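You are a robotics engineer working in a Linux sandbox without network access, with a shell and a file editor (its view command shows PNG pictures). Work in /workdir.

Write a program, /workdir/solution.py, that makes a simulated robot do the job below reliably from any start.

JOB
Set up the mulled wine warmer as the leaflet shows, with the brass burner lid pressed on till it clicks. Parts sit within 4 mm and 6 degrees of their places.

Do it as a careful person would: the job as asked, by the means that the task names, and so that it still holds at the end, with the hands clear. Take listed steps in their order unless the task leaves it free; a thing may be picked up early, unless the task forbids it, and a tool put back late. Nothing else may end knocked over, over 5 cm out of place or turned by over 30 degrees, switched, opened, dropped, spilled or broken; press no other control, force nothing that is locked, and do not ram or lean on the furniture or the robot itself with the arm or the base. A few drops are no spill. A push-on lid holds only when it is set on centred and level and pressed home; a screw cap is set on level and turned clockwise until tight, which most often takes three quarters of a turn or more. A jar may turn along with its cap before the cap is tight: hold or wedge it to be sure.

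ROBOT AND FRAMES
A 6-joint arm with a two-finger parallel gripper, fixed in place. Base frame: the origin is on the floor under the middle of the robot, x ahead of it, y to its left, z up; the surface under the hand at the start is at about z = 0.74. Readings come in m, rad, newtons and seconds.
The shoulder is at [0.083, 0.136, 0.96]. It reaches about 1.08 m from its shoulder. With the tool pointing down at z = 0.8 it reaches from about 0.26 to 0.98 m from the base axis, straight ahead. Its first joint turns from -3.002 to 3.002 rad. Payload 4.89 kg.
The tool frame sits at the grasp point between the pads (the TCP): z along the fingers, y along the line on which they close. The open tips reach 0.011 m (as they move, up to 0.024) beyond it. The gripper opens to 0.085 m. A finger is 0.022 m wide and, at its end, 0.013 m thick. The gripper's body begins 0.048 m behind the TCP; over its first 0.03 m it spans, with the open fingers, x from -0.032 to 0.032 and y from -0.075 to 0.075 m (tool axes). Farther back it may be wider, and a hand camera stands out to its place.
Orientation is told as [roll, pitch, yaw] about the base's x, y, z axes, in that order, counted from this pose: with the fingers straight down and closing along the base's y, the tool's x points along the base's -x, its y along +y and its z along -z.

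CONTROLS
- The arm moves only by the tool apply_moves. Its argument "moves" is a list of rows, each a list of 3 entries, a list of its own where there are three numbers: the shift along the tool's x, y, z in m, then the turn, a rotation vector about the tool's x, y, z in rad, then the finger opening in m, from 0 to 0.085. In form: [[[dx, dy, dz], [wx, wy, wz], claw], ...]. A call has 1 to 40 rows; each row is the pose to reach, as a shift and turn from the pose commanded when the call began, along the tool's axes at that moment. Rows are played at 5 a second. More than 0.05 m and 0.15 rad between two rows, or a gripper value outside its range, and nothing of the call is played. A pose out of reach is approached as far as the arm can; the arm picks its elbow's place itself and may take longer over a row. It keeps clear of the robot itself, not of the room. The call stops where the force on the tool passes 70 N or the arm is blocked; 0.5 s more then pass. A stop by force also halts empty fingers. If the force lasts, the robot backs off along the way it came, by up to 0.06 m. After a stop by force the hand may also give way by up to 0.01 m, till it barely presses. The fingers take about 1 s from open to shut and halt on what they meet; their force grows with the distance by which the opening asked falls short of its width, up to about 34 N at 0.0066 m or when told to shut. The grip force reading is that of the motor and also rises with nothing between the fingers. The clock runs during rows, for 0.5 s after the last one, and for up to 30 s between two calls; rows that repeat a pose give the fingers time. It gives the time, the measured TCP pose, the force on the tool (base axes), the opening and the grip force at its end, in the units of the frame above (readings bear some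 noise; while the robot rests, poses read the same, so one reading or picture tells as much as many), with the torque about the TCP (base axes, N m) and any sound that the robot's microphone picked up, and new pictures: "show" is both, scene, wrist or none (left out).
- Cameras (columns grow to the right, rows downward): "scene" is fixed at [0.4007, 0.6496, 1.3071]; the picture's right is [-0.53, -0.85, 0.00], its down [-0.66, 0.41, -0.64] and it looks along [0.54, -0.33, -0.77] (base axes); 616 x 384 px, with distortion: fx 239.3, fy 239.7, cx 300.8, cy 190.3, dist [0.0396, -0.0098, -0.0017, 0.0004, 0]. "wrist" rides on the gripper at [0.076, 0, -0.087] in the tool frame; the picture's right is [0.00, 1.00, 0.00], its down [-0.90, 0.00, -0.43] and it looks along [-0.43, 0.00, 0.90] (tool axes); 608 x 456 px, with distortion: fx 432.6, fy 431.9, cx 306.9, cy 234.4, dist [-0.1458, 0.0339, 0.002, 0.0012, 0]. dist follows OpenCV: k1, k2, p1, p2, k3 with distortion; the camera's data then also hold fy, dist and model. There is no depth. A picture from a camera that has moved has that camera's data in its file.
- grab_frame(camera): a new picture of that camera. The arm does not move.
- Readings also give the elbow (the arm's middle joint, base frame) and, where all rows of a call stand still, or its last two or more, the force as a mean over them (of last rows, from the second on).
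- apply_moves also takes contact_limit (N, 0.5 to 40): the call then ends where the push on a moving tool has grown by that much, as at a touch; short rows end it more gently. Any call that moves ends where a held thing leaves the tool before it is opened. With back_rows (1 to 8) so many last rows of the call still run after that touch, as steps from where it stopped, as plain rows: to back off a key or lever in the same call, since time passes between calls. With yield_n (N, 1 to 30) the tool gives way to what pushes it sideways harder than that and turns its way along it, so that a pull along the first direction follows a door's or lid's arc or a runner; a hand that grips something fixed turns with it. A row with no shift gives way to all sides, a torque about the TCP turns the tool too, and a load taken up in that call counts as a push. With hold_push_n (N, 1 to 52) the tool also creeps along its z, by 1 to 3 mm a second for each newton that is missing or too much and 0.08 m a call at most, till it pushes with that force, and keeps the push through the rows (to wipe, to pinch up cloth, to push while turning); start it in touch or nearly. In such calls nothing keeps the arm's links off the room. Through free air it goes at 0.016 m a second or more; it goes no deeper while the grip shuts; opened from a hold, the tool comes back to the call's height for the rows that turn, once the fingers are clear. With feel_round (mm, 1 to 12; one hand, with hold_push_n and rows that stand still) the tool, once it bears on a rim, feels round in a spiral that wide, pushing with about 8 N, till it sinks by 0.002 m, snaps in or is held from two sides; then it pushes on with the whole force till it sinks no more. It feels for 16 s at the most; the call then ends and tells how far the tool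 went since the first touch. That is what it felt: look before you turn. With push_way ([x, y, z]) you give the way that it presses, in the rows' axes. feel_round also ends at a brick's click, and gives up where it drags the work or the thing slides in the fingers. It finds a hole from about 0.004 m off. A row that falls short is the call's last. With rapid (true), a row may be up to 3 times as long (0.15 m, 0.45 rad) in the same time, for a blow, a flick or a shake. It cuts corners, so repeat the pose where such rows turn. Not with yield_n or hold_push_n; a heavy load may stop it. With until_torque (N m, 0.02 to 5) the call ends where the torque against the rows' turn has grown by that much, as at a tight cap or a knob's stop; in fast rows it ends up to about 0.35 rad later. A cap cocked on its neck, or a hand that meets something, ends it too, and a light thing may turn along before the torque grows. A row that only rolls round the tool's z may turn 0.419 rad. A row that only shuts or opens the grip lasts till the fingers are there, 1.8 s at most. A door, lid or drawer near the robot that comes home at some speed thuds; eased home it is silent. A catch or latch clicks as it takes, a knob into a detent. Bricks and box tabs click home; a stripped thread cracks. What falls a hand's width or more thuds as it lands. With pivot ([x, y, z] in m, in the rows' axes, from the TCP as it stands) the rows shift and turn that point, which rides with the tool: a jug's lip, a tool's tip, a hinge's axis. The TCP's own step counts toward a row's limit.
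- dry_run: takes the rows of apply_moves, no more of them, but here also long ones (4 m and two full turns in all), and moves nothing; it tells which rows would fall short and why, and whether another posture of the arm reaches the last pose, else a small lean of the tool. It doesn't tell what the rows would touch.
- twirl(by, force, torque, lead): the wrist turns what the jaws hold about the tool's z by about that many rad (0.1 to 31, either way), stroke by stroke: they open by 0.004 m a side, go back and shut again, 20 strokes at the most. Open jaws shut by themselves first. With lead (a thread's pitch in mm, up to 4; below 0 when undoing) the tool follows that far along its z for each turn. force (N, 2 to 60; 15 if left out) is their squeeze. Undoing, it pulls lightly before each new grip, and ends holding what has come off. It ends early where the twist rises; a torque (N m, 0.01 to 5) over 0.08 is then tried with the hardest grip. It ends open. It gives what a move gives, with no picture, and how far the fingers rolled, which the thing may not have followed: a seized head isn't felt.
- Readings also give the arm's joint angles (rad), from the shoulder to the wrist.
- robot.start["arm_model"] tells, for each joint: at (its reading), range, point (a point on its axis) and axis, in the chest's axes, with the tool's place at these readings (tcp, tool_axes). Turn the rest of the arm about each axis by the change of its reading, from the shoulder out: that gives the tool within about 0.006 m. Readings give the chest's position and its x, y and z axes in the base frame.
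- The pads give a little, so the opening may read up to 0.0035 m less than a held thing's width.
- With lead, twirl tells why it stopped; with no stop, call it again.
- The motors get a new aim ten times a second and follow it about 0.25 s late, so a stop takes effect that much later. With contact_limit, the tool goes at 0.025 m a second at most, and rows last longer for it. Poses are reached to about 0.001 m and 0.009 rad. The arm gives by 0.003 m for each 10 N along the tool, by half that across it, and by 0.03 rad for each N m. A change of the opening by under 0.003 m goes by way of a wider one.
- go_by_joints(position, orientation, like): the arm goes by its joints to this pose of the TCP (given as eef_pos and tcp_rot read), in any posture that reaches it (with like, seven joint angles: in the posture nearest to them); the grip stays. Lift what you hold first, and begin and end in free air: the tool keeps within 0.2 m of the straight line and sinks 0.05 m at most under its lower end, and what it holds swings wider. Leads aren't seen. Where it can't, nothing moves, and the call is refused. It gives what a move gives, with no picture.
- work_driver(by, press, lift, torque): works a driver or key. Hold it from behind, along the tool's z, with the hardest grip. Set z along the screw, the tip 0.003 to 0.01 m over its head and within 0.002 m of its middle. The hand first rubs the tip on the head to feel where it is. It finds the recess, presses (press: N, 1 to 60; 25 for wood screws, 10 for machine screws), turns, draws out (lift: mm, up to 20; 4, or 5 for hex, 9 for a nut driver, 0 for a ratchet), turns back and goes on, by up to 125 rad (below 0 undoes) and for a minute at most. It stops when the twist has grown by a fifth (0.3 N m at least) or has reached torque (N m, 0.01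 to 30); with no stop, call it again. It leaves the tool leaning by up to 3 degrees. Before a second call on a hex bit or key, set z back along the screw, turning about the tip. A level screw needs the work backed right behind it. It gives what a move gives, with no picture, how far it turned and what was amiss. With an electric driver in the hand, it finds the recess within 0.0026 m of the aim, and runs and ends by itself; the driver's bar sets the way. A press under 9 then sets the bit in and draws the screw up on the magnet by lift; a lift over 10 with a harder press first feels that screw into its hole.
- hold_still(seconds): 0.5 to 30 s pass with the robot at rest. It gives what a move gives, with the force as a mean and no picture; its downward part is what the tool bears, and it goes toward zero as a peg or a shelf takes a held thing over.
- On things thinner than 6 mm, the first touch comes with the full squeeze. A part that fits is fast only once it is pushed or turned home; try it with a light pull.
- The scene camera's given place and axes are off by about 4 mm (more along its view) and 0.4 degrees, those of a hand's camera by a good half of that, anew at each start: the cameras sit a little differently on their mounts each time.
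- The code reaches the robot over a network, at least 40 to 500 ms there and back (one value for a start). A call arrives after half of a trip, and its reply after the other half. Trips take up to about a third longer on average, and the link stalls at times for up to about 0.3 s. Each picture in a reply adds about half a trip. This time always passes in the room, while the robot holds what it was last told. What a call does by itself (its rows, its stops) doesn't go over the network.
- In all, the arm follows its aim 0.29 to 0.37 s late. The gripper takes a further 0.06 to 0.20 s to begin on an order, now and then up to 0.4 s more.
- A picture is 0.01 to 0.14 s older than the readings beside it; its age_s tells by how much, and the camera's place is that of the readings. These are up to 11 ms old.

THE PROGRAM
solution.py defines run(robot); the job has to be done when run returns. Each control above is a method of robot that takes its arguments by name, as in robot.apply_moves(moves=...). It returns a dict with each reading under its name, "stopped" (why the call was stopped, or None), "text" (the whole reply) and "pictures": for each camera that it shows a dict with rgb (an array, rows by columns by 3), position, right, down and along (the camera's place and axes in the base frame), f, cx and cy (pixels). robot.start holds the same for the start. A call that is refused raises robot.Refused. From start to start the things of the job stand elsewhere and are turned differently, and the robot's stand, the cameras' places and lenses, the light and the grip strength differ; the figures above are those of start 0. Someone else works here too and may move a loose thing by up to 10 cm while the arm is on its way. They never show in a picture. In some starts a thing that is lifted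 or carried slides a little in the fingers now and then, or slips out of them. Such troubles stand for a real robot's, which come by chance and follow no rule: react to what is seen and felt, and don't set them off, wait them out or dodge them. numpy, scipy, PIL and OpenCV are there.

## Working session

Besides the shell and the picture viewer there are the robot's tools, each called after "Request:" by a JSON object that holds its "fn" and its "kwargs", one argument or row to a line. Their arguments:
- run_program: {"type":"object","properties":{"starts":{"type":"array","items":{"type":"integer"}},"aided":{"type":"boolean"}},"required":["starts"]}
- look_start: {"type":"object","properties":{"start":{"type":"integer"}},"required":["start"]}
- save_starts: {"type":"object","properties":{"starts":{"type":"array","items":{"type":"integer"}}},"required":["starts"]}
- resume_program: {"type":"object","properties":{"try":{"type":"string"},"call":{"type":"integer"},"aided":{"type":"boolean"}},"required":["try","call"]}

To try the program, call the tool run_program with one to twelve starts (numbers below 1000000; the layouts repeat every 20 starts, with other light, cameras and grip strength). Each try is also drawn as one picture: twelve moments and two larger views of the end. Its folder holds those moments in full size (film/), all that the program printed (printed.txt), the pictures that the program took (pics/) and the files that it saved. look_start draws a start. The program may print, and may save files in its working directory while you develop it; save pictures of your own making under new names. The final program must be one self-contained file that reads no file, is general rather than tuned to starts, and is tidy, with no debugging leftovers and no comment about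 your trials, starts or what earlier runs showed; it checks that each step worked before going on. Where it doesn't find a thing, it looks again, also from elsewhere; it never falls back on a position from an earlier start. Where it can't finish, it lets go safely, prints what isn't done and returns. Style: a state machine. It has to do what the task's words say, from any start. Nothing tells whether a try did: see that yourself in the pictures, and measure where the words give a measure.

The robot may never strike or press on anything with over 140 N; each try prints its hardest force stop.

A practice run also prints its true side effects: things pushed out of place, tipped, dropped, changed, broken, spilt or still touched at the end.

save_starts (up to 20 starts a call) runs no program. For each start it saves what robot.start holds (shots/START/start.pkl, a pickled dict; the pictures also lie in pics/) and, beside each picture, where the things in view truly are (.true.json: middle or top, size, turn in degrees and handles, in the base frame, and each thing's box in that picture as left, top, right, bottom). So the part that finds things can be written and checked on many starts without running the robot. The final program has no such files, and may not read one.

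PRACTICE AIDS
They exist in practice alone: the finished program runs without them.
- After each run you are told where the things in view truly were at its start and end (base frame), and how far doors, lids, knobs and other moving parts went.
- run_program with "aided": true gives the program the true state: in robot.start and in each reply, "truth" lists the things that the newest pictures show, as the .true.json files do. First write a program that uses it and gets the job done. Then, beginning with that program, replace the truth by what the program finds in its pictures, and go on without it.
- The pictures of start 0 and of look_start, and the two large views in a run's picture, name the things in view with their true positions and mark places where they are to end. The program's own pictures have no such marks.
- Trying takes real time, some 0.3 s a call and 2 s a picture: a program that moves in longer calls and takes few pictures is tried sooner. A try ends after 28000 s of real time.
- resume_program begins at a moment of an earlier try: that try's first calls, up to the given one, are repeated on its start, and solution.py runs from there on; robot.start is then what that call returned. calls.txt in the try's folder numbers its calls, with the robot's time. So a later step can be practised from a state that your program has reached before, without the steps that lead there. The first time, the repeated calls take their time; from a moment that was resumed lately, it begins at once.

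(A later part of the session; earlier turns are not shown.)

```bash
cd /workdir && cat src/d_*.py src/e_*.py
```

```text
# ---------------------------------------------------------------- pictures

def ramp(value, low, high):
    return np.clip((value - low) / (high - low), 0, 1).astype(np.float32)


def nudge(six):
    return rigid(six[:3], turn(six[3:6]))


class View:
    """A picture with its camera. mount is how far the camera sits from its stated place."""

    DIRECTIONS = 12

    def __init__(self, picture, mount=None, hand=None, opening=OPEN):
        axes = np.column_stack([picture["right"], picture["down"], picture["along"]])
        self.stated = rigid(picture["position"], Rotation.from_matrix(axes).as_matrix())
        self.mount = np.zeros(6) if mount is None else mount
        self.hand = hand
        self.focal = np.array([picture["f"], picture.get("fy", picture["f"])])
        self.centre = np.array([picture["cx"], picture["cy"]])
        self.dist = np.array(picture.get("dist", np.zeros(5)), float)
        self.rgb = np.asarray(picture["rgb"])[:, :, :3]
        self.size = np.array(self.rgb.shape[1::-1])
        self.blocked = self.mask([] if hand is None else [apply(hand, piece) for piece in finger_pieces(opening)])
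        smooth = cv2.GaussianBlur(self.rgb.astype(np.float32), (0, 0), 0.8)
        self.slope = np.stack([cv2.Sobel(smooth, cv2.CV_32F, 1 - k, k, ksize=3) / 8 for k in (0, 1)], -1)
        steepness = np.sqrt((self.slope ** 2).sum((2, 3)))
        self.noise = max(0.5, np.median(steepness[(self.blocked == 0) & (self.rgb.min(2) < 250)]))
        self.maps = {}

    @property
    def pose(self):
        return self.stated @ nudge(self.mount)

    def from_hand(self):
        """The same picture with the tool's frame in place of the base's."""
        view = copy(self)
        view.stated, view.hand = inverse(self.hand) @ self.stated, np.eye(4)
        return view

    def flat(self, points, pose=None):
        """Undistorted picture coordinates of points, and their depth."""
        local = apply(inverse(self.pose if pose is None else pose), points)
        return local[..., :2] / np.maximum(local[..., 2:], 0.005), local[..., 2]

    def project(self, points, pose=None):
        flat, _ = self.flat(points, pose)
        x, y = flat[..., 0], flat[..., 1]
        k1, k2, p1, p2, k3 = self.dist
        r = np.minimum(x * x + y * y, 3.0)
        gain = 1 + r * (k1 + r * (k2 + r * k3))
        return self.centre + self.focal * np.stack([x * gain + 2 * p1 * x * y + p2 * (r + 2 * x * x),
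                                                    y * gain + 2 * p2 * x * y + p1 * (r + 2 * y * y)], -1)

    def on_plane(self, pixels, z):
        """Where the pixels' rays meet a level plane; far off where they don't."""
        matrix = np.array([[self.focal[0], 0, self.centre[0]], [0, self.focal[1], self.centre[1]], [0, 0, 1]])
        flat = cv2.undistortPoints(pixels.reshape(-1, 1, 2).astype(float), matrix, self.dist)[:, 0]
        rays = np.column_stack([flat, np.ones(len(flat))]) @ self.pose[:3, :3].T
        return place(self.pose) + rays * (z - self.pose[2, 3]) / np.minimum(rays[:, 2:], -0.01)

    def mask(self, pieces):
        mask = np.zeros(self.rgb.shape[:2], np.uint8)
        for piece in pieces:
            if self.flat(piece)[1].max() > 0.02:
                pixels = np.clip(self.project(piece), -3000, 3000).round().astype(np.int32)
                cv2.fillConvexPoly(mask, cv2.convexHull(pixels), 1)
        return cv2.dilate(mask, np.ones((7, 7), np.uint8))

    def past(self, pieces):
        """The same picture less what these bodies hide."""
        view = copy(self)
        view.blocked = self.blocked | self.mask(pieces)
        return view

    def index(self, pixels):
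        """Rows and columns of pixels, and which of them can be seen."""
        whole = np.clip(pixels, 0, self.size - 1).round().astype(int)
        inside = ((pixels > 2) & (pixels < self.size - 3)).all(-1)
        return whole[..., 1], whole[..., 0], inside & (self.blocked[whole[..., 1], whole[..., 0]] == 0)

    def colour(self, name):
        """For each pixel, from 0 to 1, how much it has this colour."""
        if name not in self.maps:
            rgb = cv2.GaussianBlur(self.rgb.astype(np.float32), (0, 0), 0.7)
            grey = rgb.mean(2)
            white = np.median(rgb[grey >= np.percentile(grey, 55)], axis=0)
            hue, saturation, value = cv2.split(cv2.cvtColor(rgb / white, cv2.COLOR_RGB2HSV))
            tinted = ramp(saturation, 0.22, 0.4) * ramp(value, 0.08, 0.16)
            light = ramp(value, 0.42, 0.58)
            edges = cv2.GaussianBlur(np.sqrt((self.slope ** 2).sum((2, 3))), (0, 0), 1.5)
            self.maps.update(
                dark=(1 - light) * (1 - tinted * ramp(saturation, 0.4, 0.6)),
                light=light * (1 - tinted),
                plain=1 - ramp(saturation, 0.35, 0.55),
                smooth=ramp(value, 0.5, 0.7) * (1 - tinted) * (1 - ramp(edges - self.noise, 6, 14)),
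                pierced=ramp(edges - self.noise, 1, 5) * (1 - tinted),
                blue=ramp(saturation, 0.1, 0.25) * ramp(abs(hue - 205), 35, 20) * ramp(value, 0.2, 0.35),
                warm=ramp(saturation, 0.15, 0.35) * ramp(abs(hue - 33), 35, 27),
                brass=tinted * ramp(abs(hue - 46), 16, 10),
                copper=tinted * ramp(abs(wrap(hue - 20, 360)), 22, 15))
        return self.maps[name]

    def edge_maps(self, slack):
        """For each direction and pixel, from 0 to 1: is an edge that faces this way near?"""
        if slack not in self.maps:
            gx, gy = self.slope[..., 0], self.slope[..., 1]
            xx, yy, xy = (gx * gx).sum(2), (gy * gy).sum(2), (gx * gy).sum(2)
            steep, facing = np.sqrt(xx + yy), 0.5 * np.arctan2(2 * xy, xx - yy)
            steep = np.maximum(steep - 0.7 * cv2.GaussianBlur(steep, (0, 0), 3) - self.noise, 0)
            strength = steep / (steep + 1.5 * self.noise + 0.5)
            disc = cv2.getStructuringElement(cv2.MORPH_ELLIPSE, (2 * slack + 1,) * 2)
            maps = np.stack([
                cv2.dilate(strength * np.maximum(np.cos(2 * (facing - k * np.pi / self.DIRECTIONS)), 0) ** 2, disc)
                for k in range(self.DIRECTIONS)])
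            self.maps[slack] = maps - 0.5 * np.roll(maps, self.DIRECTIONS // 2, axis=0)
        return self.maps[slack]

    def nearest_edges(self, pixels, normals, reach, contrast):
        """How far along each normal the likeliest edge lies, and whether there is one."""
        steps = np.arange(-reach - 0.5, reach + 0.75, 0.5)
        along = (pixels[:, None] + normals[:, None] * steps[:, None]).astype(np.float32)
        slope = np.stack([cv2.remap(np.ascontiguousarray(self.slope[..., k]), along[..., 0], along[..., 1],
                                    cv2.INTER_CUBIC, borderMode=cv2.BORDER_REPLICATE) for k in (0, 1)], -1)
        across = np.einsum("nsck,nk->nsc", slope, normals)
        steep = np.linalg.norm(across, axis=2)
        askew = np.linalg.norm(np.einsum("nsck,nk->nsc", slope, normals[:, ::-1] * [1, -1]), axis=2)
        middle = steep[:, 1:-1]
        peak = (middle >= steep[:, 2:]) & (middle > steep[:, :-2]) & (middle > 2.2 * self.noise)
        peak &= (askew[:, 1:-1] < 0.6 * middle) & (contrast[:, None] * across.sum(2)[:, 1:-1] <= 0)
        merit = peak * np.sqrt(middle) * np.exp(-0.5 * (steps[1:-1] / (0.6 * reach)) ** 2)
        best, each = merit.argmax(1) + 1, np.arange(len(pixels))
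        before, at, after = (steep[each, best + k] for k in (-1, 0, 1))
        offset = steps[best] + 0.25 * (before - after) / np.minimum(before - 2 * at + after, -1e-6)
        return offset, merit.max(1) > 0


def pixel_size(view, point):
    return np.linalg.norm(point - place(view.pose)) / view.focal[0]


def is_close(view, pose):
    return bool(pixel_size(view, place(pose)) < 0.00043)


def in_sight(view, pose, points, seen_from):
    """Which marks on a shape face the camera."""
    to_camera = apply(inverse(pose), place(view.pose)) - points
    return (seen_from * (to_camera / np.linalg.norm(to_camera, axis=-1, keepdims=True) - seen_from)).sum(-1) >= 0


def paint_in_sight(view, shape, pose):
    return [(name, apply(pose, points)) for name, points, seen_from in shape.paint
            if in_sight(view, pose, points.mean(0), seen_from)]


def trace(view, shape, pose, spacing=4.0):
    """The shape's outline and inner edges as this view has them.

    Gives points in the shape's frame, their pixels, their normals in the picture
    (outward on the outline) and the contrast to be expected at each.
    """
    hulls = []
    for piece in shape.pieces:
        flat = view.flat(apply(pose, piece))[0] * view.focal
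        order = cv2.convexHull(flat.astype(np.float32), returnPoints=False)[:, 0]
        if len(order) > 2:
            hulls.append((piece[order], flat[order]))
    runs = []
    for corners, flat in hulls:
        sides = np.roll(corners, -1, 0) - corners
        lengths = np.linalg.norm(np.roll(flat, -1, 0) - flat, axis=1)
        ends = np.cumsum(lengths)
        marks = np.arange(spacing / 2, ends[-1], max(spacing, ends[-1] / 400))
        side = np.searchsorted(ends, marks)
        points = corners[side] + sides[side] * (1 - (ends[side] - marks) / lengths[side])[:, None]
        seen = view.flat(apply(pose, points))[0] * view.focal
        free = np.ones(len(points), bool)
        for _, other in hulls:
            if other is not flat:
                way = np.roll(other, -1, 0) - other
                way /= np.linalg.norm(way, axis=1, keepdims=True) + 1e-9
                to = seen[:, None] - other
                free &= (way[:, 0] * to[..., 1] - way[:, 1] * to[..., 0]).min(1) < -0.7
        tangents = sides[side] / np.linalg.norm(sides[side], axis=1, keepdims=True)
        runs.append(edge(points, tangents, shape.contrast, ANYWHERE)[free])
    for line in shape.edges + shape.fine * is_close(view, pose):
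        pitch = np.linalg.norm(np.diff(view.flat(apply(pose, line[:, :3]))[0] * view.focal, axis=0), axis=1).mean()
        line = line[::max(1, round(spacing / max(pitch, 0.01)))]
        runs.append(line[in_sight(view, pose, line[:, :3], line[:, 6:9])])
    runs = np.vstack(runs + [np.zeros((0, 10))])
    pixels = view.project(apply(pose, runs[:, :3]))
    way = view.project(apply(pose, runs[:, :3] + 1e-4 * runs[:, 3:6])) - pixels
    normals = way[:, ::-1] * [1, -1] / (np.linalg.norm(way, axis=1, keepdims=True) + 1e-12)
    return runs[:, :3], pixels, normals, runs[:, 9]


def seen_mean(values, seen):
    """Mean over the last axis of what can be seen; less where under 70 % can."""
    return (values * seen).sum(-1) / np.maximum(seen.sum(-1), 0.7 * seen.shape[-1])


def paint_scores(view, shape, pose, shifts):
    scores, paint = np.ones(len(shifts)), paint_in_sight(view, shape, pose)
    for name, points in paint:
        rows, columns, seen = view.index(view.project(points + shifts[:, None]))
        scores *= np.maximum(seen_mean(view.colour(name)[rows, columns], seen), 0.02) ** (1 / len(paint))
    return scores


def scan(view, shape, pose, shifts, slack, most=70):
    """How well edges and colours agree with the shape at each shift from a pose."""
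    paint = paint_scores(view, shape, pose, shifts)
    points, _, normals, _ = trace(view, shape, pose)
    if not len(points):
        return paint
    keep = np.linspace(0, len(points) - 1, min(most, len(points))).astype(int)
    facing = np.round(np.arctan2(normals[keep, 1], normals[keep, 0]) / np.pi * View.DIRECTIONS).astype(int)
    likely = paint > 0.25
    rows, columns, seen = view.index(view.project(apply(pose, points[keep]) + shifts[likely, None]))
    scores = np.zeros(len(shifts))
    scores[likely] = seen_mean(view.edge_maps(slack)[facing % View.DIRECTIONS, rows, columns], seen)
    return scores * (0.3 + 0.7 * paint)


def grid(reach, step):
    ticks = np.arange(-round(reach / step), round(reach / step) + 1) * step
    return box(ticks, ticks, [0.0])


def search_near(view, shape, pose, reach, swing=np.pi):
    """The best pose within a reach and a turn about the vertical from a given one."""
    pixel = pixel_size(view, place(pose))
    step = max(2.5 * pixel, reach / 9)
    slack = int(np.clip(round(0.6 * step / pixel), 1, 6))
    shifts, yaws = grid(reach, step), [0.0]
    if shape.period:
        swing = min(swing, shape.period / 2)
        yaw_step = np.clip(1.6 * step / np.abs(shape.corners[:, 0]).max(), 0.03, 0.15)
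        yaws = np.arange(-swing, swing + 1e-6, yaw_step)
    best = (-1.0, pose)
    for yaw in yaws:
        turned = rigid(place(pose), turn(yaw * UP) @ pose[:3, :3])
        scores = scan(view, shape, turned, shifts, slack)
        if scores.max() > best[0]:
            best = (scores.max(), shifted(turned, shifts[scores.argmax()]))
    return best[1]


def candidates(view, shape, rests, allowed, count):
    """The likeliest poses in the whole picture for a shape in one of these poses, shifted about."""
    core, stride, tile = shape.core or shape, 3, 24
    columns, rows = np.meshgrid(*[np.arange(0, size, stride) for size in view.size])
    places = view.on_plane(np.stack([columns, rows], -1), rests[0][2, 3]).reshape(*rows.shape, 3)
    usable = allowed(places) & (np.linalg.norm(places - place(view.pose), axis=2) < 1.6)
    shifts, scores = places * [1, 1, 0], np.zeros((*rows.shape, len(rests)))
    for top in range(0, rows.shape[0], tile):
        for left in range(0, rows.shape[1], tile):
            part = np.s_[top:top + tile, left:left + tile]
            spots = shifts[part][usable[part]]
            if len(spots):
                middle = spots.mean(0)
                scores[part][usable[part]] = np.transpose(
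                    [scan(view, core, shifted(rest, middle), spots - middle, 2, 50) for rest in rests])
    found, best = [], scores.max(2)
    peaks = (best == maximum_filter(best, 5)) & (best > 0.1)
    for score, spot, number in sorted(zip(best[peaks], shifts[peaks], scores[peaks].argmax(1)), key=lambda peak: -peak[0]):
        pose = shifted(rests[number], spot)
        if all(apart(place(pose), place(other)) > max(0.02, shape.core_offset) for _, other in found):
            found.append((score, pose))
            if len(found) == count:
                break
    return found


ON_TABLE = (0.02, 0.02, 1e-5, 1e-5, 1e-5, 0.3)
PERCHED = (0.02, 0.02, 0.01, 0.2, 0.2, 0.3)
MOUNT_SPREAD = np.array([0.002, 0.002, 0.004, 0.005, 0.005, 0.005])


def fit(items, spread=ON_TABLE, reaches=(5, 3, 2, 2), mount=None):
    """Refines the poses of (shape, pose, views) items on the edges in their views.

    spread is how far each pose may be off (shift, turn). With mount, the place of
    the camera that took the views is refined too.
    """
    spreads = np.concatenate([spread] * len(items) + [MOUNT_SPREAD] * (mount is not None))
    values = np.zeros(len(spreads))
    if mount is not None:
        values[-6:] = mount

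    def misses(values, matches):
        result = []
        for number, view, points, targets, normals in matches:
            camera = view.pose if mount is None else view.stated @ nudge(values[-6:])
            pose = moved(items[number][1], values[6 * number:])
            result.append(((view.project(apply(pose, points), camera) - targets) * normals).sum(1))
        return np.concatenate(result)

    for reach in reaches:
        matches = []
        for number, (shape, pose, views) in enumerate(items):
            for view in views:
                points, pixels, normals, contrast = trace(view, shape, moved(pose, values[6 * number:]))
                seen = np.flatnonzero(view.index(pixels)[2])
                if len(seen):
                    offset, found = view.nearest_edges(pixels[seen], normals[seen], reach, contrast[seen])
                    seen, offset = seen[found], offset[found, None]
                    matches.append((number, view, points[seen], pixels[seen] + offset * normals[seen], normals[seen]))
        if not matches:
            break
        miss = misses(values, matches)
        slopes = np.column_stack([(misses(values + 1e-5 * unit, matches) - miss) / 1e-5 * size
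                                  for unit, size in zip(np.eye(len(values)), spreads)])
        change = np.zeros(len(values))
        for width in reach * np.array([1.0, 0.5, 0.3, 0.25, 0.25]):
            weights = 0.5 / (1 + ((miss + slopes @ change) / width) ** 2)
            change = -np.linalg.solve(slopes.T @ (slopes * weights[:, None]) + np.eye(len(values)),
                                      slopes.T @ (weights * miss) + values / spreads)
        values += change * spreads
        if mount is not None:
            mount[:] = values[-6:]
    return [moved(pose, values[6 * number:]) for number, (_, pose, _) in enumerate(items)]


def agreement(view, shape, pose):
    """The share of the shape's edges that the view bears out, less for wrong colours,
    and from 0 to 1 whether enough of them are in sight."""
    _, pixels, normals, contrast = trace(view, shape, pose)
    seen = view.index(pixels)[2]
    if seen.sum() < 12:
        return 0.0, 0.0
    slack = 1.4 if is_close(view, pose) else 1.0
    offset, found = view.nearest_edges(pixels[seen], normals[seen], round(2 * slack), contrast[seen])
    edges = (found * ramp(abs(offset), 1.6 * slack, 0.7 * slack)).mean()
    for name, points in [] if is_close(view, pose) else paint_in_sight(view, shape, pose):    # glare, close up
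        rows, columns, shown = view.index(view.project(points))
        edges *= ramp(view.colour(name)[rows, columns][shown].mean(), 0.0, 0.6) if shown.any() else 0.8
    return edges, max(ramp(seen.mean(), 0.2, 0.7), ramp(seen.sum(), 40, 130))


# ---------------------------------------------------------------- finding things

@dataclass
class Sighting:
    pose: np.ndarray
    score: float = 0.0


def settle(shape, pose, views, spread=ON_TABLE, reaches=(5, 3, 2, 2)):
    """Fits a shape from a guess and scores it on the two views that show it best."""
    pose, = fit([(shape, pose, views)], spread, reaches)
    rated = [agreement(view, shape, pose) for view in views]
    scores = sorted((score * enough for score, enough in rated if enough), reverse=True)
    return Sighting(pose, float(np.mean(scores[:2])) if scores else 0.0)


def travelled(name, before, after):
    """How far a thing has gone between two poses, at its foot or at its ends."""
    shape = SHAPES[name]
    spin = abs(wrap(yaw_of(after) - yaw_of(before), shape.period)) if shape.period else 0.0
    axis = np.outer([0.0, shape.corners[:, 2].max()], UP)
    return max(*np.linalg.norm(apply(after, axis) - apply(before, axis), axis=1), 0.1 * spin)


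def is_tipped(pose):
    return pose[2, 2] < 0.8


def is_lying(pose):
    return abs(pose[2, 2]) < 0.8


def on_table(shape, pose):
    return any(np.abs(shape.resting(tilt)[2, 2:] - pose[2, 2:]).max() < 2e-4 for tilt in (0.0, *shape.tipped))


def freedom(shape, pose):
    """How a thing that was seen in this pose may be off it."""
    return ON_TABLE if on_table(shape, pose) else PERCHED


def best_of(sightings, enough):
    """The first sighting that is good enough, else the best one."""
    best = None
    for sighting in sightings:
        if best is None or sighting.score > best.score:
            best = sighting
        if best.score >= enough:
            break
    return best


def sightings_in(views, shape, allowed, tilt=0.0, z=TABLE, toward=None):
    """Fits a shape that rests on a level plane at the likely places in these views, the likeliest first."""
    rest = shape.resting(tilt, z) if tilt else level(z * UP)
    rests = [level(0 * UP, yaw) @ rest for yaw in np.radians(np.arange(0, 360, 12 if is_lying(rest) else 360))]
    guesses = [(rank, -score, view, pose) for view in views
               for rank, (score, pose) in enumerate(candidates(view, shape, rests, allowed, 4))]
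    for _, _, view, pose in sorted(guesses, key=lambda guess: guess[:2]):
        if is_lying(pose):
            middle = rigid(apply(pose, shape.corners).mean(0))
            poses = [middle @ level(0 * UP, yaw) @ inverse(middle) @ pose for yaw in (0.0, np.pi)]
        elif toward is None:
            poses = [search_near(view, shape, pose, shape.core_offset)]
        else:
            pose = level(place(pose), bearing(place(pose) - toward) - np.pi / 2)
            poses = [search_near(view, shape, pose, shape.core_offset, 1.4)]
        first = best_of((settle(shape, pose, [view], freedom(shape, pose)) for pose in poses), 1.0)
        if first.score > 0.3 and allowed(place(first.pose)):
            yield settle(shape, first.pose, views, freedom(shape, first.pose), (4, 2, 2))


def sightings_near(view, shape, pose):
    """Fits a shape where it was last, then in wider and wider circles round that place."""
    spread = freedom(shape, pose)
    yield settle(shape, pose, [view], spread)
    yield settle(shape, search_near(view, shape, pose, 0.02, 0.3), [view], spread)
    if on_table(shape, pose):
        tilt = min((0.0, *shape.tipped), key=lambda tilt: abs(tilt - tilt_of(pose)))
        yield from sightings_in([view], shape, lambda spots: apart(spots, place(pose)) < 0.16, tilt)
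```

```bash
cd /workdir && cat src/f_*.py dev/tail.py
```

```text
# ---------------------------------------------------------------- room to move

WAYS = np.vstack([circle(np.cos(up), np.sin(up), 120) for up in np.radians([-60, -30, 0, 30, 60])] + [UP, -UP])
PAD = 0.011     # the pads pinch this far beyond the tool's origin
HOUSING = lathe((0.035, -0.055), (0.06, -0.03), (0.06, 0.03), (0.035, 0.055))[::4]
HAND = [box((-0.013, 0.013), (-0.076, 0.076), (-0.1, -0.024)),
        lathe((0.039, -0.048), (0.039, -0.2))[::3],
        box((0.03, 0.097), (-0.016, 0.016), (-0.12, -0.077)),
        box((-0.061, -0.03), (-0.025, 0.025), (-0.12, -0.074))]


def bodies(name, pose):
    return [apply(pose, piece) for piece in SHAPES[name].pieces]


def hand_bodies(pose, opening):
    """With no opening given, without the fingers."""
    return [apply(pose, piece) for piece in ([] if opening is None else finger_pieces(opening)) + HAND]


def headroom(pose, opening):
    """How far the hand stays over the table."""
    return np.vstack(hand_bodies(pose, opening))[:, 2].min() - TABLE


def lean_of(hand):
    return np.pi - tilt_of(hand)


class Room:
    """Things that stand about, each convex piece as how far it reaches in many directions."""

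    def __init__(self, poses):
        self.extents = np.array([(body @ WAYS.T).max(0) for name, pose in poses.items()
                                 for body in bodies(name, pose)]).reshape(-1, len(WAYS))

    def gap(self, pose, opening, load=()):
        """The least distance from these things to the hand and the pieces that it holds."""
        moving = hand_bodies(pose, opening) + [HOUSING + joint for joint in wrist_joints(pose)]
        moving += [apply(pose, piece) for piece in load]
        lows = np.array([(body @ WAYS.T).min(0) for body in moving])
        return (lows[:, None] - self.extents).max(2).min(initial=1.0)

    def route(self, start, goal, opening, load, lowest):
        """The lowest way up, across and down that keeps clear."""
        wanted = min(0.025, *(self.gap(pose, opening, load) - 0.002 for pose in (start, goal)))
        best = (-1.0, None)
        for height in max(start[2, 3], goal[2, 3], lowest) + np.arange(9) * 0.03:
            corners = [shifted(pose, (height - pose[2, 3]) * UP) for pose in (start, goal)]
            poses = [within_reach(pose) for pose in through(start, corners + [goal])]
            poses = through(start, poses, 0.045, 0.145)
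            gap = min(self.gap(pose, opening, load) for pose in poses)
            if gap > best[0]:
                best = (gap, poses)
            if gap >= wanted:
                break
        return best[1]


def backed(pose, by):
    """The hand drawn back along its fingers."""
    return pose @ rigid([0, 0, -by])


def awkwardness(pose, gap):
    """What speaks against a pose of the hand: little room, a far roll, a stretched arm."""
    return (40 * max(0.0, 0.025 - gap) + 100 * max(0.0, 0.008 - gap) + 0.06 * wrist_roll(pose) ** 2
            + 10 * max(0.0, stretch(pose) - 0.95))


@dataclass
class Step:
    """One step of the leaflet."""
    part: str
    task: str
    base: str               # what the part rests on
    rise: float             # its underside over that of its base
    entry: float            # how far over its seat it still touches nothing
    pinch: tuple            # how high over its underside it is pinched, and how wide it is there
    waist: tuple            # the same, for a part that has tipped over
    lean: float             # how far the hand may lean at the seat
    squeeze: float = 0.0026  # how much narrower the fingers are asked to shut
    touch: float = 3.5      # the push that tells of the seat, in newtons
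    topples: tuple = ()     # a tilt from which it falls onto its underside

    @property
    def shape(self):
        return SHAPES[self.part]

    @property
    def turns(self):
        """The turns about the vertical at which the part may be set down."""
        return np.arange(0, 2 * np.pi - 0.01, self.shape.period or np.pi / 24)

    @property
    def probes(self):
        """Offsets from the seat at which to try it, one after the other."""
        shifts = [rigid(0.0015 * heading(way)) for way in np.radians([0, 180, 60, 240, 120, 300])]
        turns = [level(0 * UP, yaw) for yaw in (0.02, -0.02) if self.shape.period]
        return [np.eye(4), *shifts, *turns]

    @property
    def level(self):
        """The height of its underside over the table, once in its place."""
        return self.rise + sum(step.level for step in STEPS if step.part == self.base)

    def width(self, pose):
        return (self.waist if is_tipped(pose) else self.pinch)[1]

    def grasps(self, pose):
        """Poses of the hand that would grasp the part, each with what speaks against it."""
        if is_tipped(pose):
            yield from self.righting_grasps(pose)
            return
        for lean in (0.0, 0.15, -0.15, 0.3, -0.3, 0.45, -0.45, 0.6, -0.6):
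            for yaw in np.radians(np.arange(0, 360, 15)):
                for side, cost in self.pinches(wrap(yaw, np.pi)):
                    pinch = (self.pinch[0] + 0.008 * abs(lean)) * UP + side * heading(yaw + np.pi / 2)
                    cost += 2 * abs(lean) + (abs(lean) > self.lean + 0.01)
                    yield pose @ backed(hand_at(pinch, yaw, lean), PAD), cost

    def righting_grasps(self, pose):
        """The hand leans toward the part's top, and stands it up by leaning the other way."""
        height, width = self.waist
        yaws = bearing(pose[:3, 2]) + np.array([0, np.pi]) if is_lying(pose) else yaw_of(pose) + self.turns
        for yaw in yaws[::max(1, len(yaws) // 16)]:
            for lean in np.arange(-14, 13) * 0.075:
                hand = backed(hand_at(apply(pose, height * UP), yaw, lean), PAD)
                lift = max(0.0, 0.003 - headroom(hand, width))
                hand = shifted(hand, lift * UP)
                held = self.squared(inverse(hand) @ pose)
                if lift < 0.01 and Room({self.part: pose}).gap(hand, None) > 0.002:
                    for rest in self.rests(held)[:1]:
                        gains = tilt_of(rest) < tilt_of(pose) - 0.5
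                        yield hand, lean ** 2 + lean_of(rest @ inverse(held)) ** 2 + 0.3 * (lean > 0) + 3 * (not gains)

    def squared(self, held):
        """A round part's pose in the hand, spun to have its y axis along the tool's."""
        return held if self.shape.period else held @ level(0 * UP, np.arctan2(-held[1, 0], held[1, 1]))

    def rests(self, held):
        """Poses over the origin in which the hand could leave the part on the table, the most upright first."""
        rests = []
        for tilt in sorted((0.0, *self.topples, *self.shape.tipped)):
            for sign in (1, -1):
                rest = self.shape.resting(sign * tilt, TABLE + 0.016 * (tilt in self.topples))
                hand = rest @ inverse(held)
                if lean_of(hand) < 1.25 and headroom(hand, self.waist[1]) > 0.001:
                    rests.append(rest)
                    break
        return rests

    def pinches(self, askew):
        """How far beside its middle the part may be pinched by a hand turned this much from its length.

        The kettle is pinched at its wall, best with a handle between the fingers and the camera.
        """
        if self.part == "kettle":
            return [(side, abs(askew - np.sign(side) * np.pi / 4)) for side in (-0.059, 0.059) if abs(askew) < 0.8]
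        if self.part == "cradle":
            return [(0.0, 0.6 * abs(askew))] if abs(askew) < 0.55 else []
        return [(0.0, 0.0)]


STEPS = [
    Step("cup", "the fuel cup in the stand's ring", "stand", 0.010, 0.011, (0.024, 0.0478), (0.021, 0.0478), 0.15),
    Step("lid", "the burner lid pressed onto the cup", "cup", 0.028, 0.011, (0.025, 0.0316), (0.005, 0.0545), 0.1,
         topples=(1.08,)),
    Step("kettle", "the kettle in the forks", "stand", 0.073, 0.028, (0.063, 0.0052), (0.063, 0.0052), 0.3,
         squeeze=0.0052, touch=6.0),
    Step("basket", "the spice basket in the kettle's ring", "kettle", 0.004, 0.011, (0.053, 0.0397), (0.03, 0.039), 0.45),
    Step("cradle", "the sugar cradle across the kettle", "kettle", 0.080, 0.022, (0.014, 0.0547), (0.008, 0.0547), 0.6,
         topples=(1.0,)),
    Step("loaf", "the sugar loaf in the cradle", "cradle", 0.003, 0.019, (0.052, 0.0405), (0.04, 0.042), 0.6,
         squeeze=0.0034),
]


# ======== development logging
import pickle, time, traceback
STOP_AT_TIP = True
_LOG = open('log.txt', 'w', buffering=1)
def log(*a): print(*a, file=_LOG)
class _Spy:
    def __init__(s, robot): s._r = robot; s.start = robot.start; s.Refused = robot.Refused; s.truth = {}; s.n = 0; s.calls = 0; s.last_seen = {}; s.part = None
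    def __getattr__(s, k):
        f = getattr(s._r, k)
        def g(**kw):
            o = f(**kw); s.calls += 1
            if k == 'grab_frame':
                for t in o.get('truth') or []:
                    was = s.last_seen.get(t['name']); s.last_seen[t['name']] = t
                    if was and t['name'].split()[-1] != s.part and 'leaflet' not in t['name'] and np.abs(np.subtract(was['centre'], t['centre'])).max() > .0035: log('   NOTE moved', t['name'], was['centre'], t['centre'], t['tilt'])
                s.truth = {t['name'].split()[-1]: t for t in o.get('truth') or []}; s.last = o
            else:
                opts = {a: b for a, b in kw.items() if a != 'moves'}
                log(f"   #{s.calls} {k} n={len(kw.get('moves', []))} {opts or ''} t={o.get('time')} p={o.get('eef_pos')} r={o.get('tcp_rot')} F={o.get('mean force', o.get('ft_force'))} op={o.get('opening')} g={o.get('grip_force')}",
                    ('STOP ' + o['stopped'][:110]) if o.get('stopped') else '', ('HEARD ' + o['heard']) if o.get('heard') else '', 'SHORT ' + o['text'][max(0, o['text'].index('short') - 60):][:260].replace('\n', ' ') if 'short' in o.get('text', '') else '')
            return o
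        return g
def _fmt(p): return f"{(place(p) * 1e3).round(1)} yaw {np.degrees(yaw_of(p)):.1f} tilt {np.degrees(tilt_of(p)):.1f}"
class DevJob(Job):
    def look(s):
        v = super().look(); r = s.robot; pic = dict(r.last['pictures']['wrist']); pic['rgb'] = cv2.imencode('.png', pic['rgb'][:, :, ::-1])[1]
        pickle.dump(dict(pic=pic, hand=v.hand, truth=r.last.get('truth'), opening=s.arm.opening, mount=s.mount.copy(), poses=dict(s.poses), held=s.held, built=list(s.built)), open(f'snap_{r.calls:03d}.pkl', 'wb'))
        log(f'   #{r.calls} look'); return v
    def tr(s, n):
        t = s.robot.truth.get(n)
        return f" TRUE {t['centre'][:2]} foot {t['foot_top_z'][0]} yaw {t['yaw']} tilt {t['tilt']}" if t else ''
    def gauge_hold(s, view):
        old = s.held; super().gauge_hold(view); n = s.step.part
        log('   HELD', n, 'same' if s.held is old else 'NEW', (place(s.held) * 1e3).round(1), 'world', _fmt(s.poses[n]), s.tr(n))
    def follow(s, view, earlier=()):
        r = super().follow(view, earlier); n = s.step.part
        log('   FOLLOW', n, r, _fmt(s.poses[n]), s.tr(n)); return r
_best_of, _settle = best_of, settle
def settle(shape, pose, views, *a, **k):
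    r = _settle(shape, pose, views, *a, **k)
    log('      settle', next(n for n, x in SHAPES.items() if x is shape), len(views), f'{r.score:.2f}', _fmt(r.pose)); return r
def _wrap(name):
    f = getattr(Job, name)
    def g(s, *a):
        log(f'== {name} {STEPS[min(len(s.built), 5)].part} call {s.robot.calls} cpu {time.process_time():.0f}')
        s.robot.part = STEPS[min(len(s.built), 5)].part
        if name == 'search' and STOP_AT_TIP and any(t['tilt'] > 30 for t in s.robot.last_seen.values() if 'leaflet' not in t['name']): return None
        try: r = f(s, *a)
        except Trouble as t: log('!! TROUBLE', t); raise
        if name == 'survey': log('   mount', (s.mount * 1e3).round(1), {n: _fmt(p) for n, p in s.poses.items()})
        if name == 'check': log('   CHECKED', s.built[-1], _fmt(s.poses[s.built[-1]]), s.tr(s.built[-1]))
        return r
    setattr(DevJob, name, g)
for _n in [n for n in list(vars(Job))[list(vars(Job)).index('survey'):] if n in 'survey search approach grasp carry relocate seat press release check back_off recover finish give_up stand_up unfold put_down right_up'.split()]: _wrap(_n)
def run(robot):
    try: DevJob(_Spy(robot)).run()
    except Exception: log(traceback.format_exc()); raise
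```

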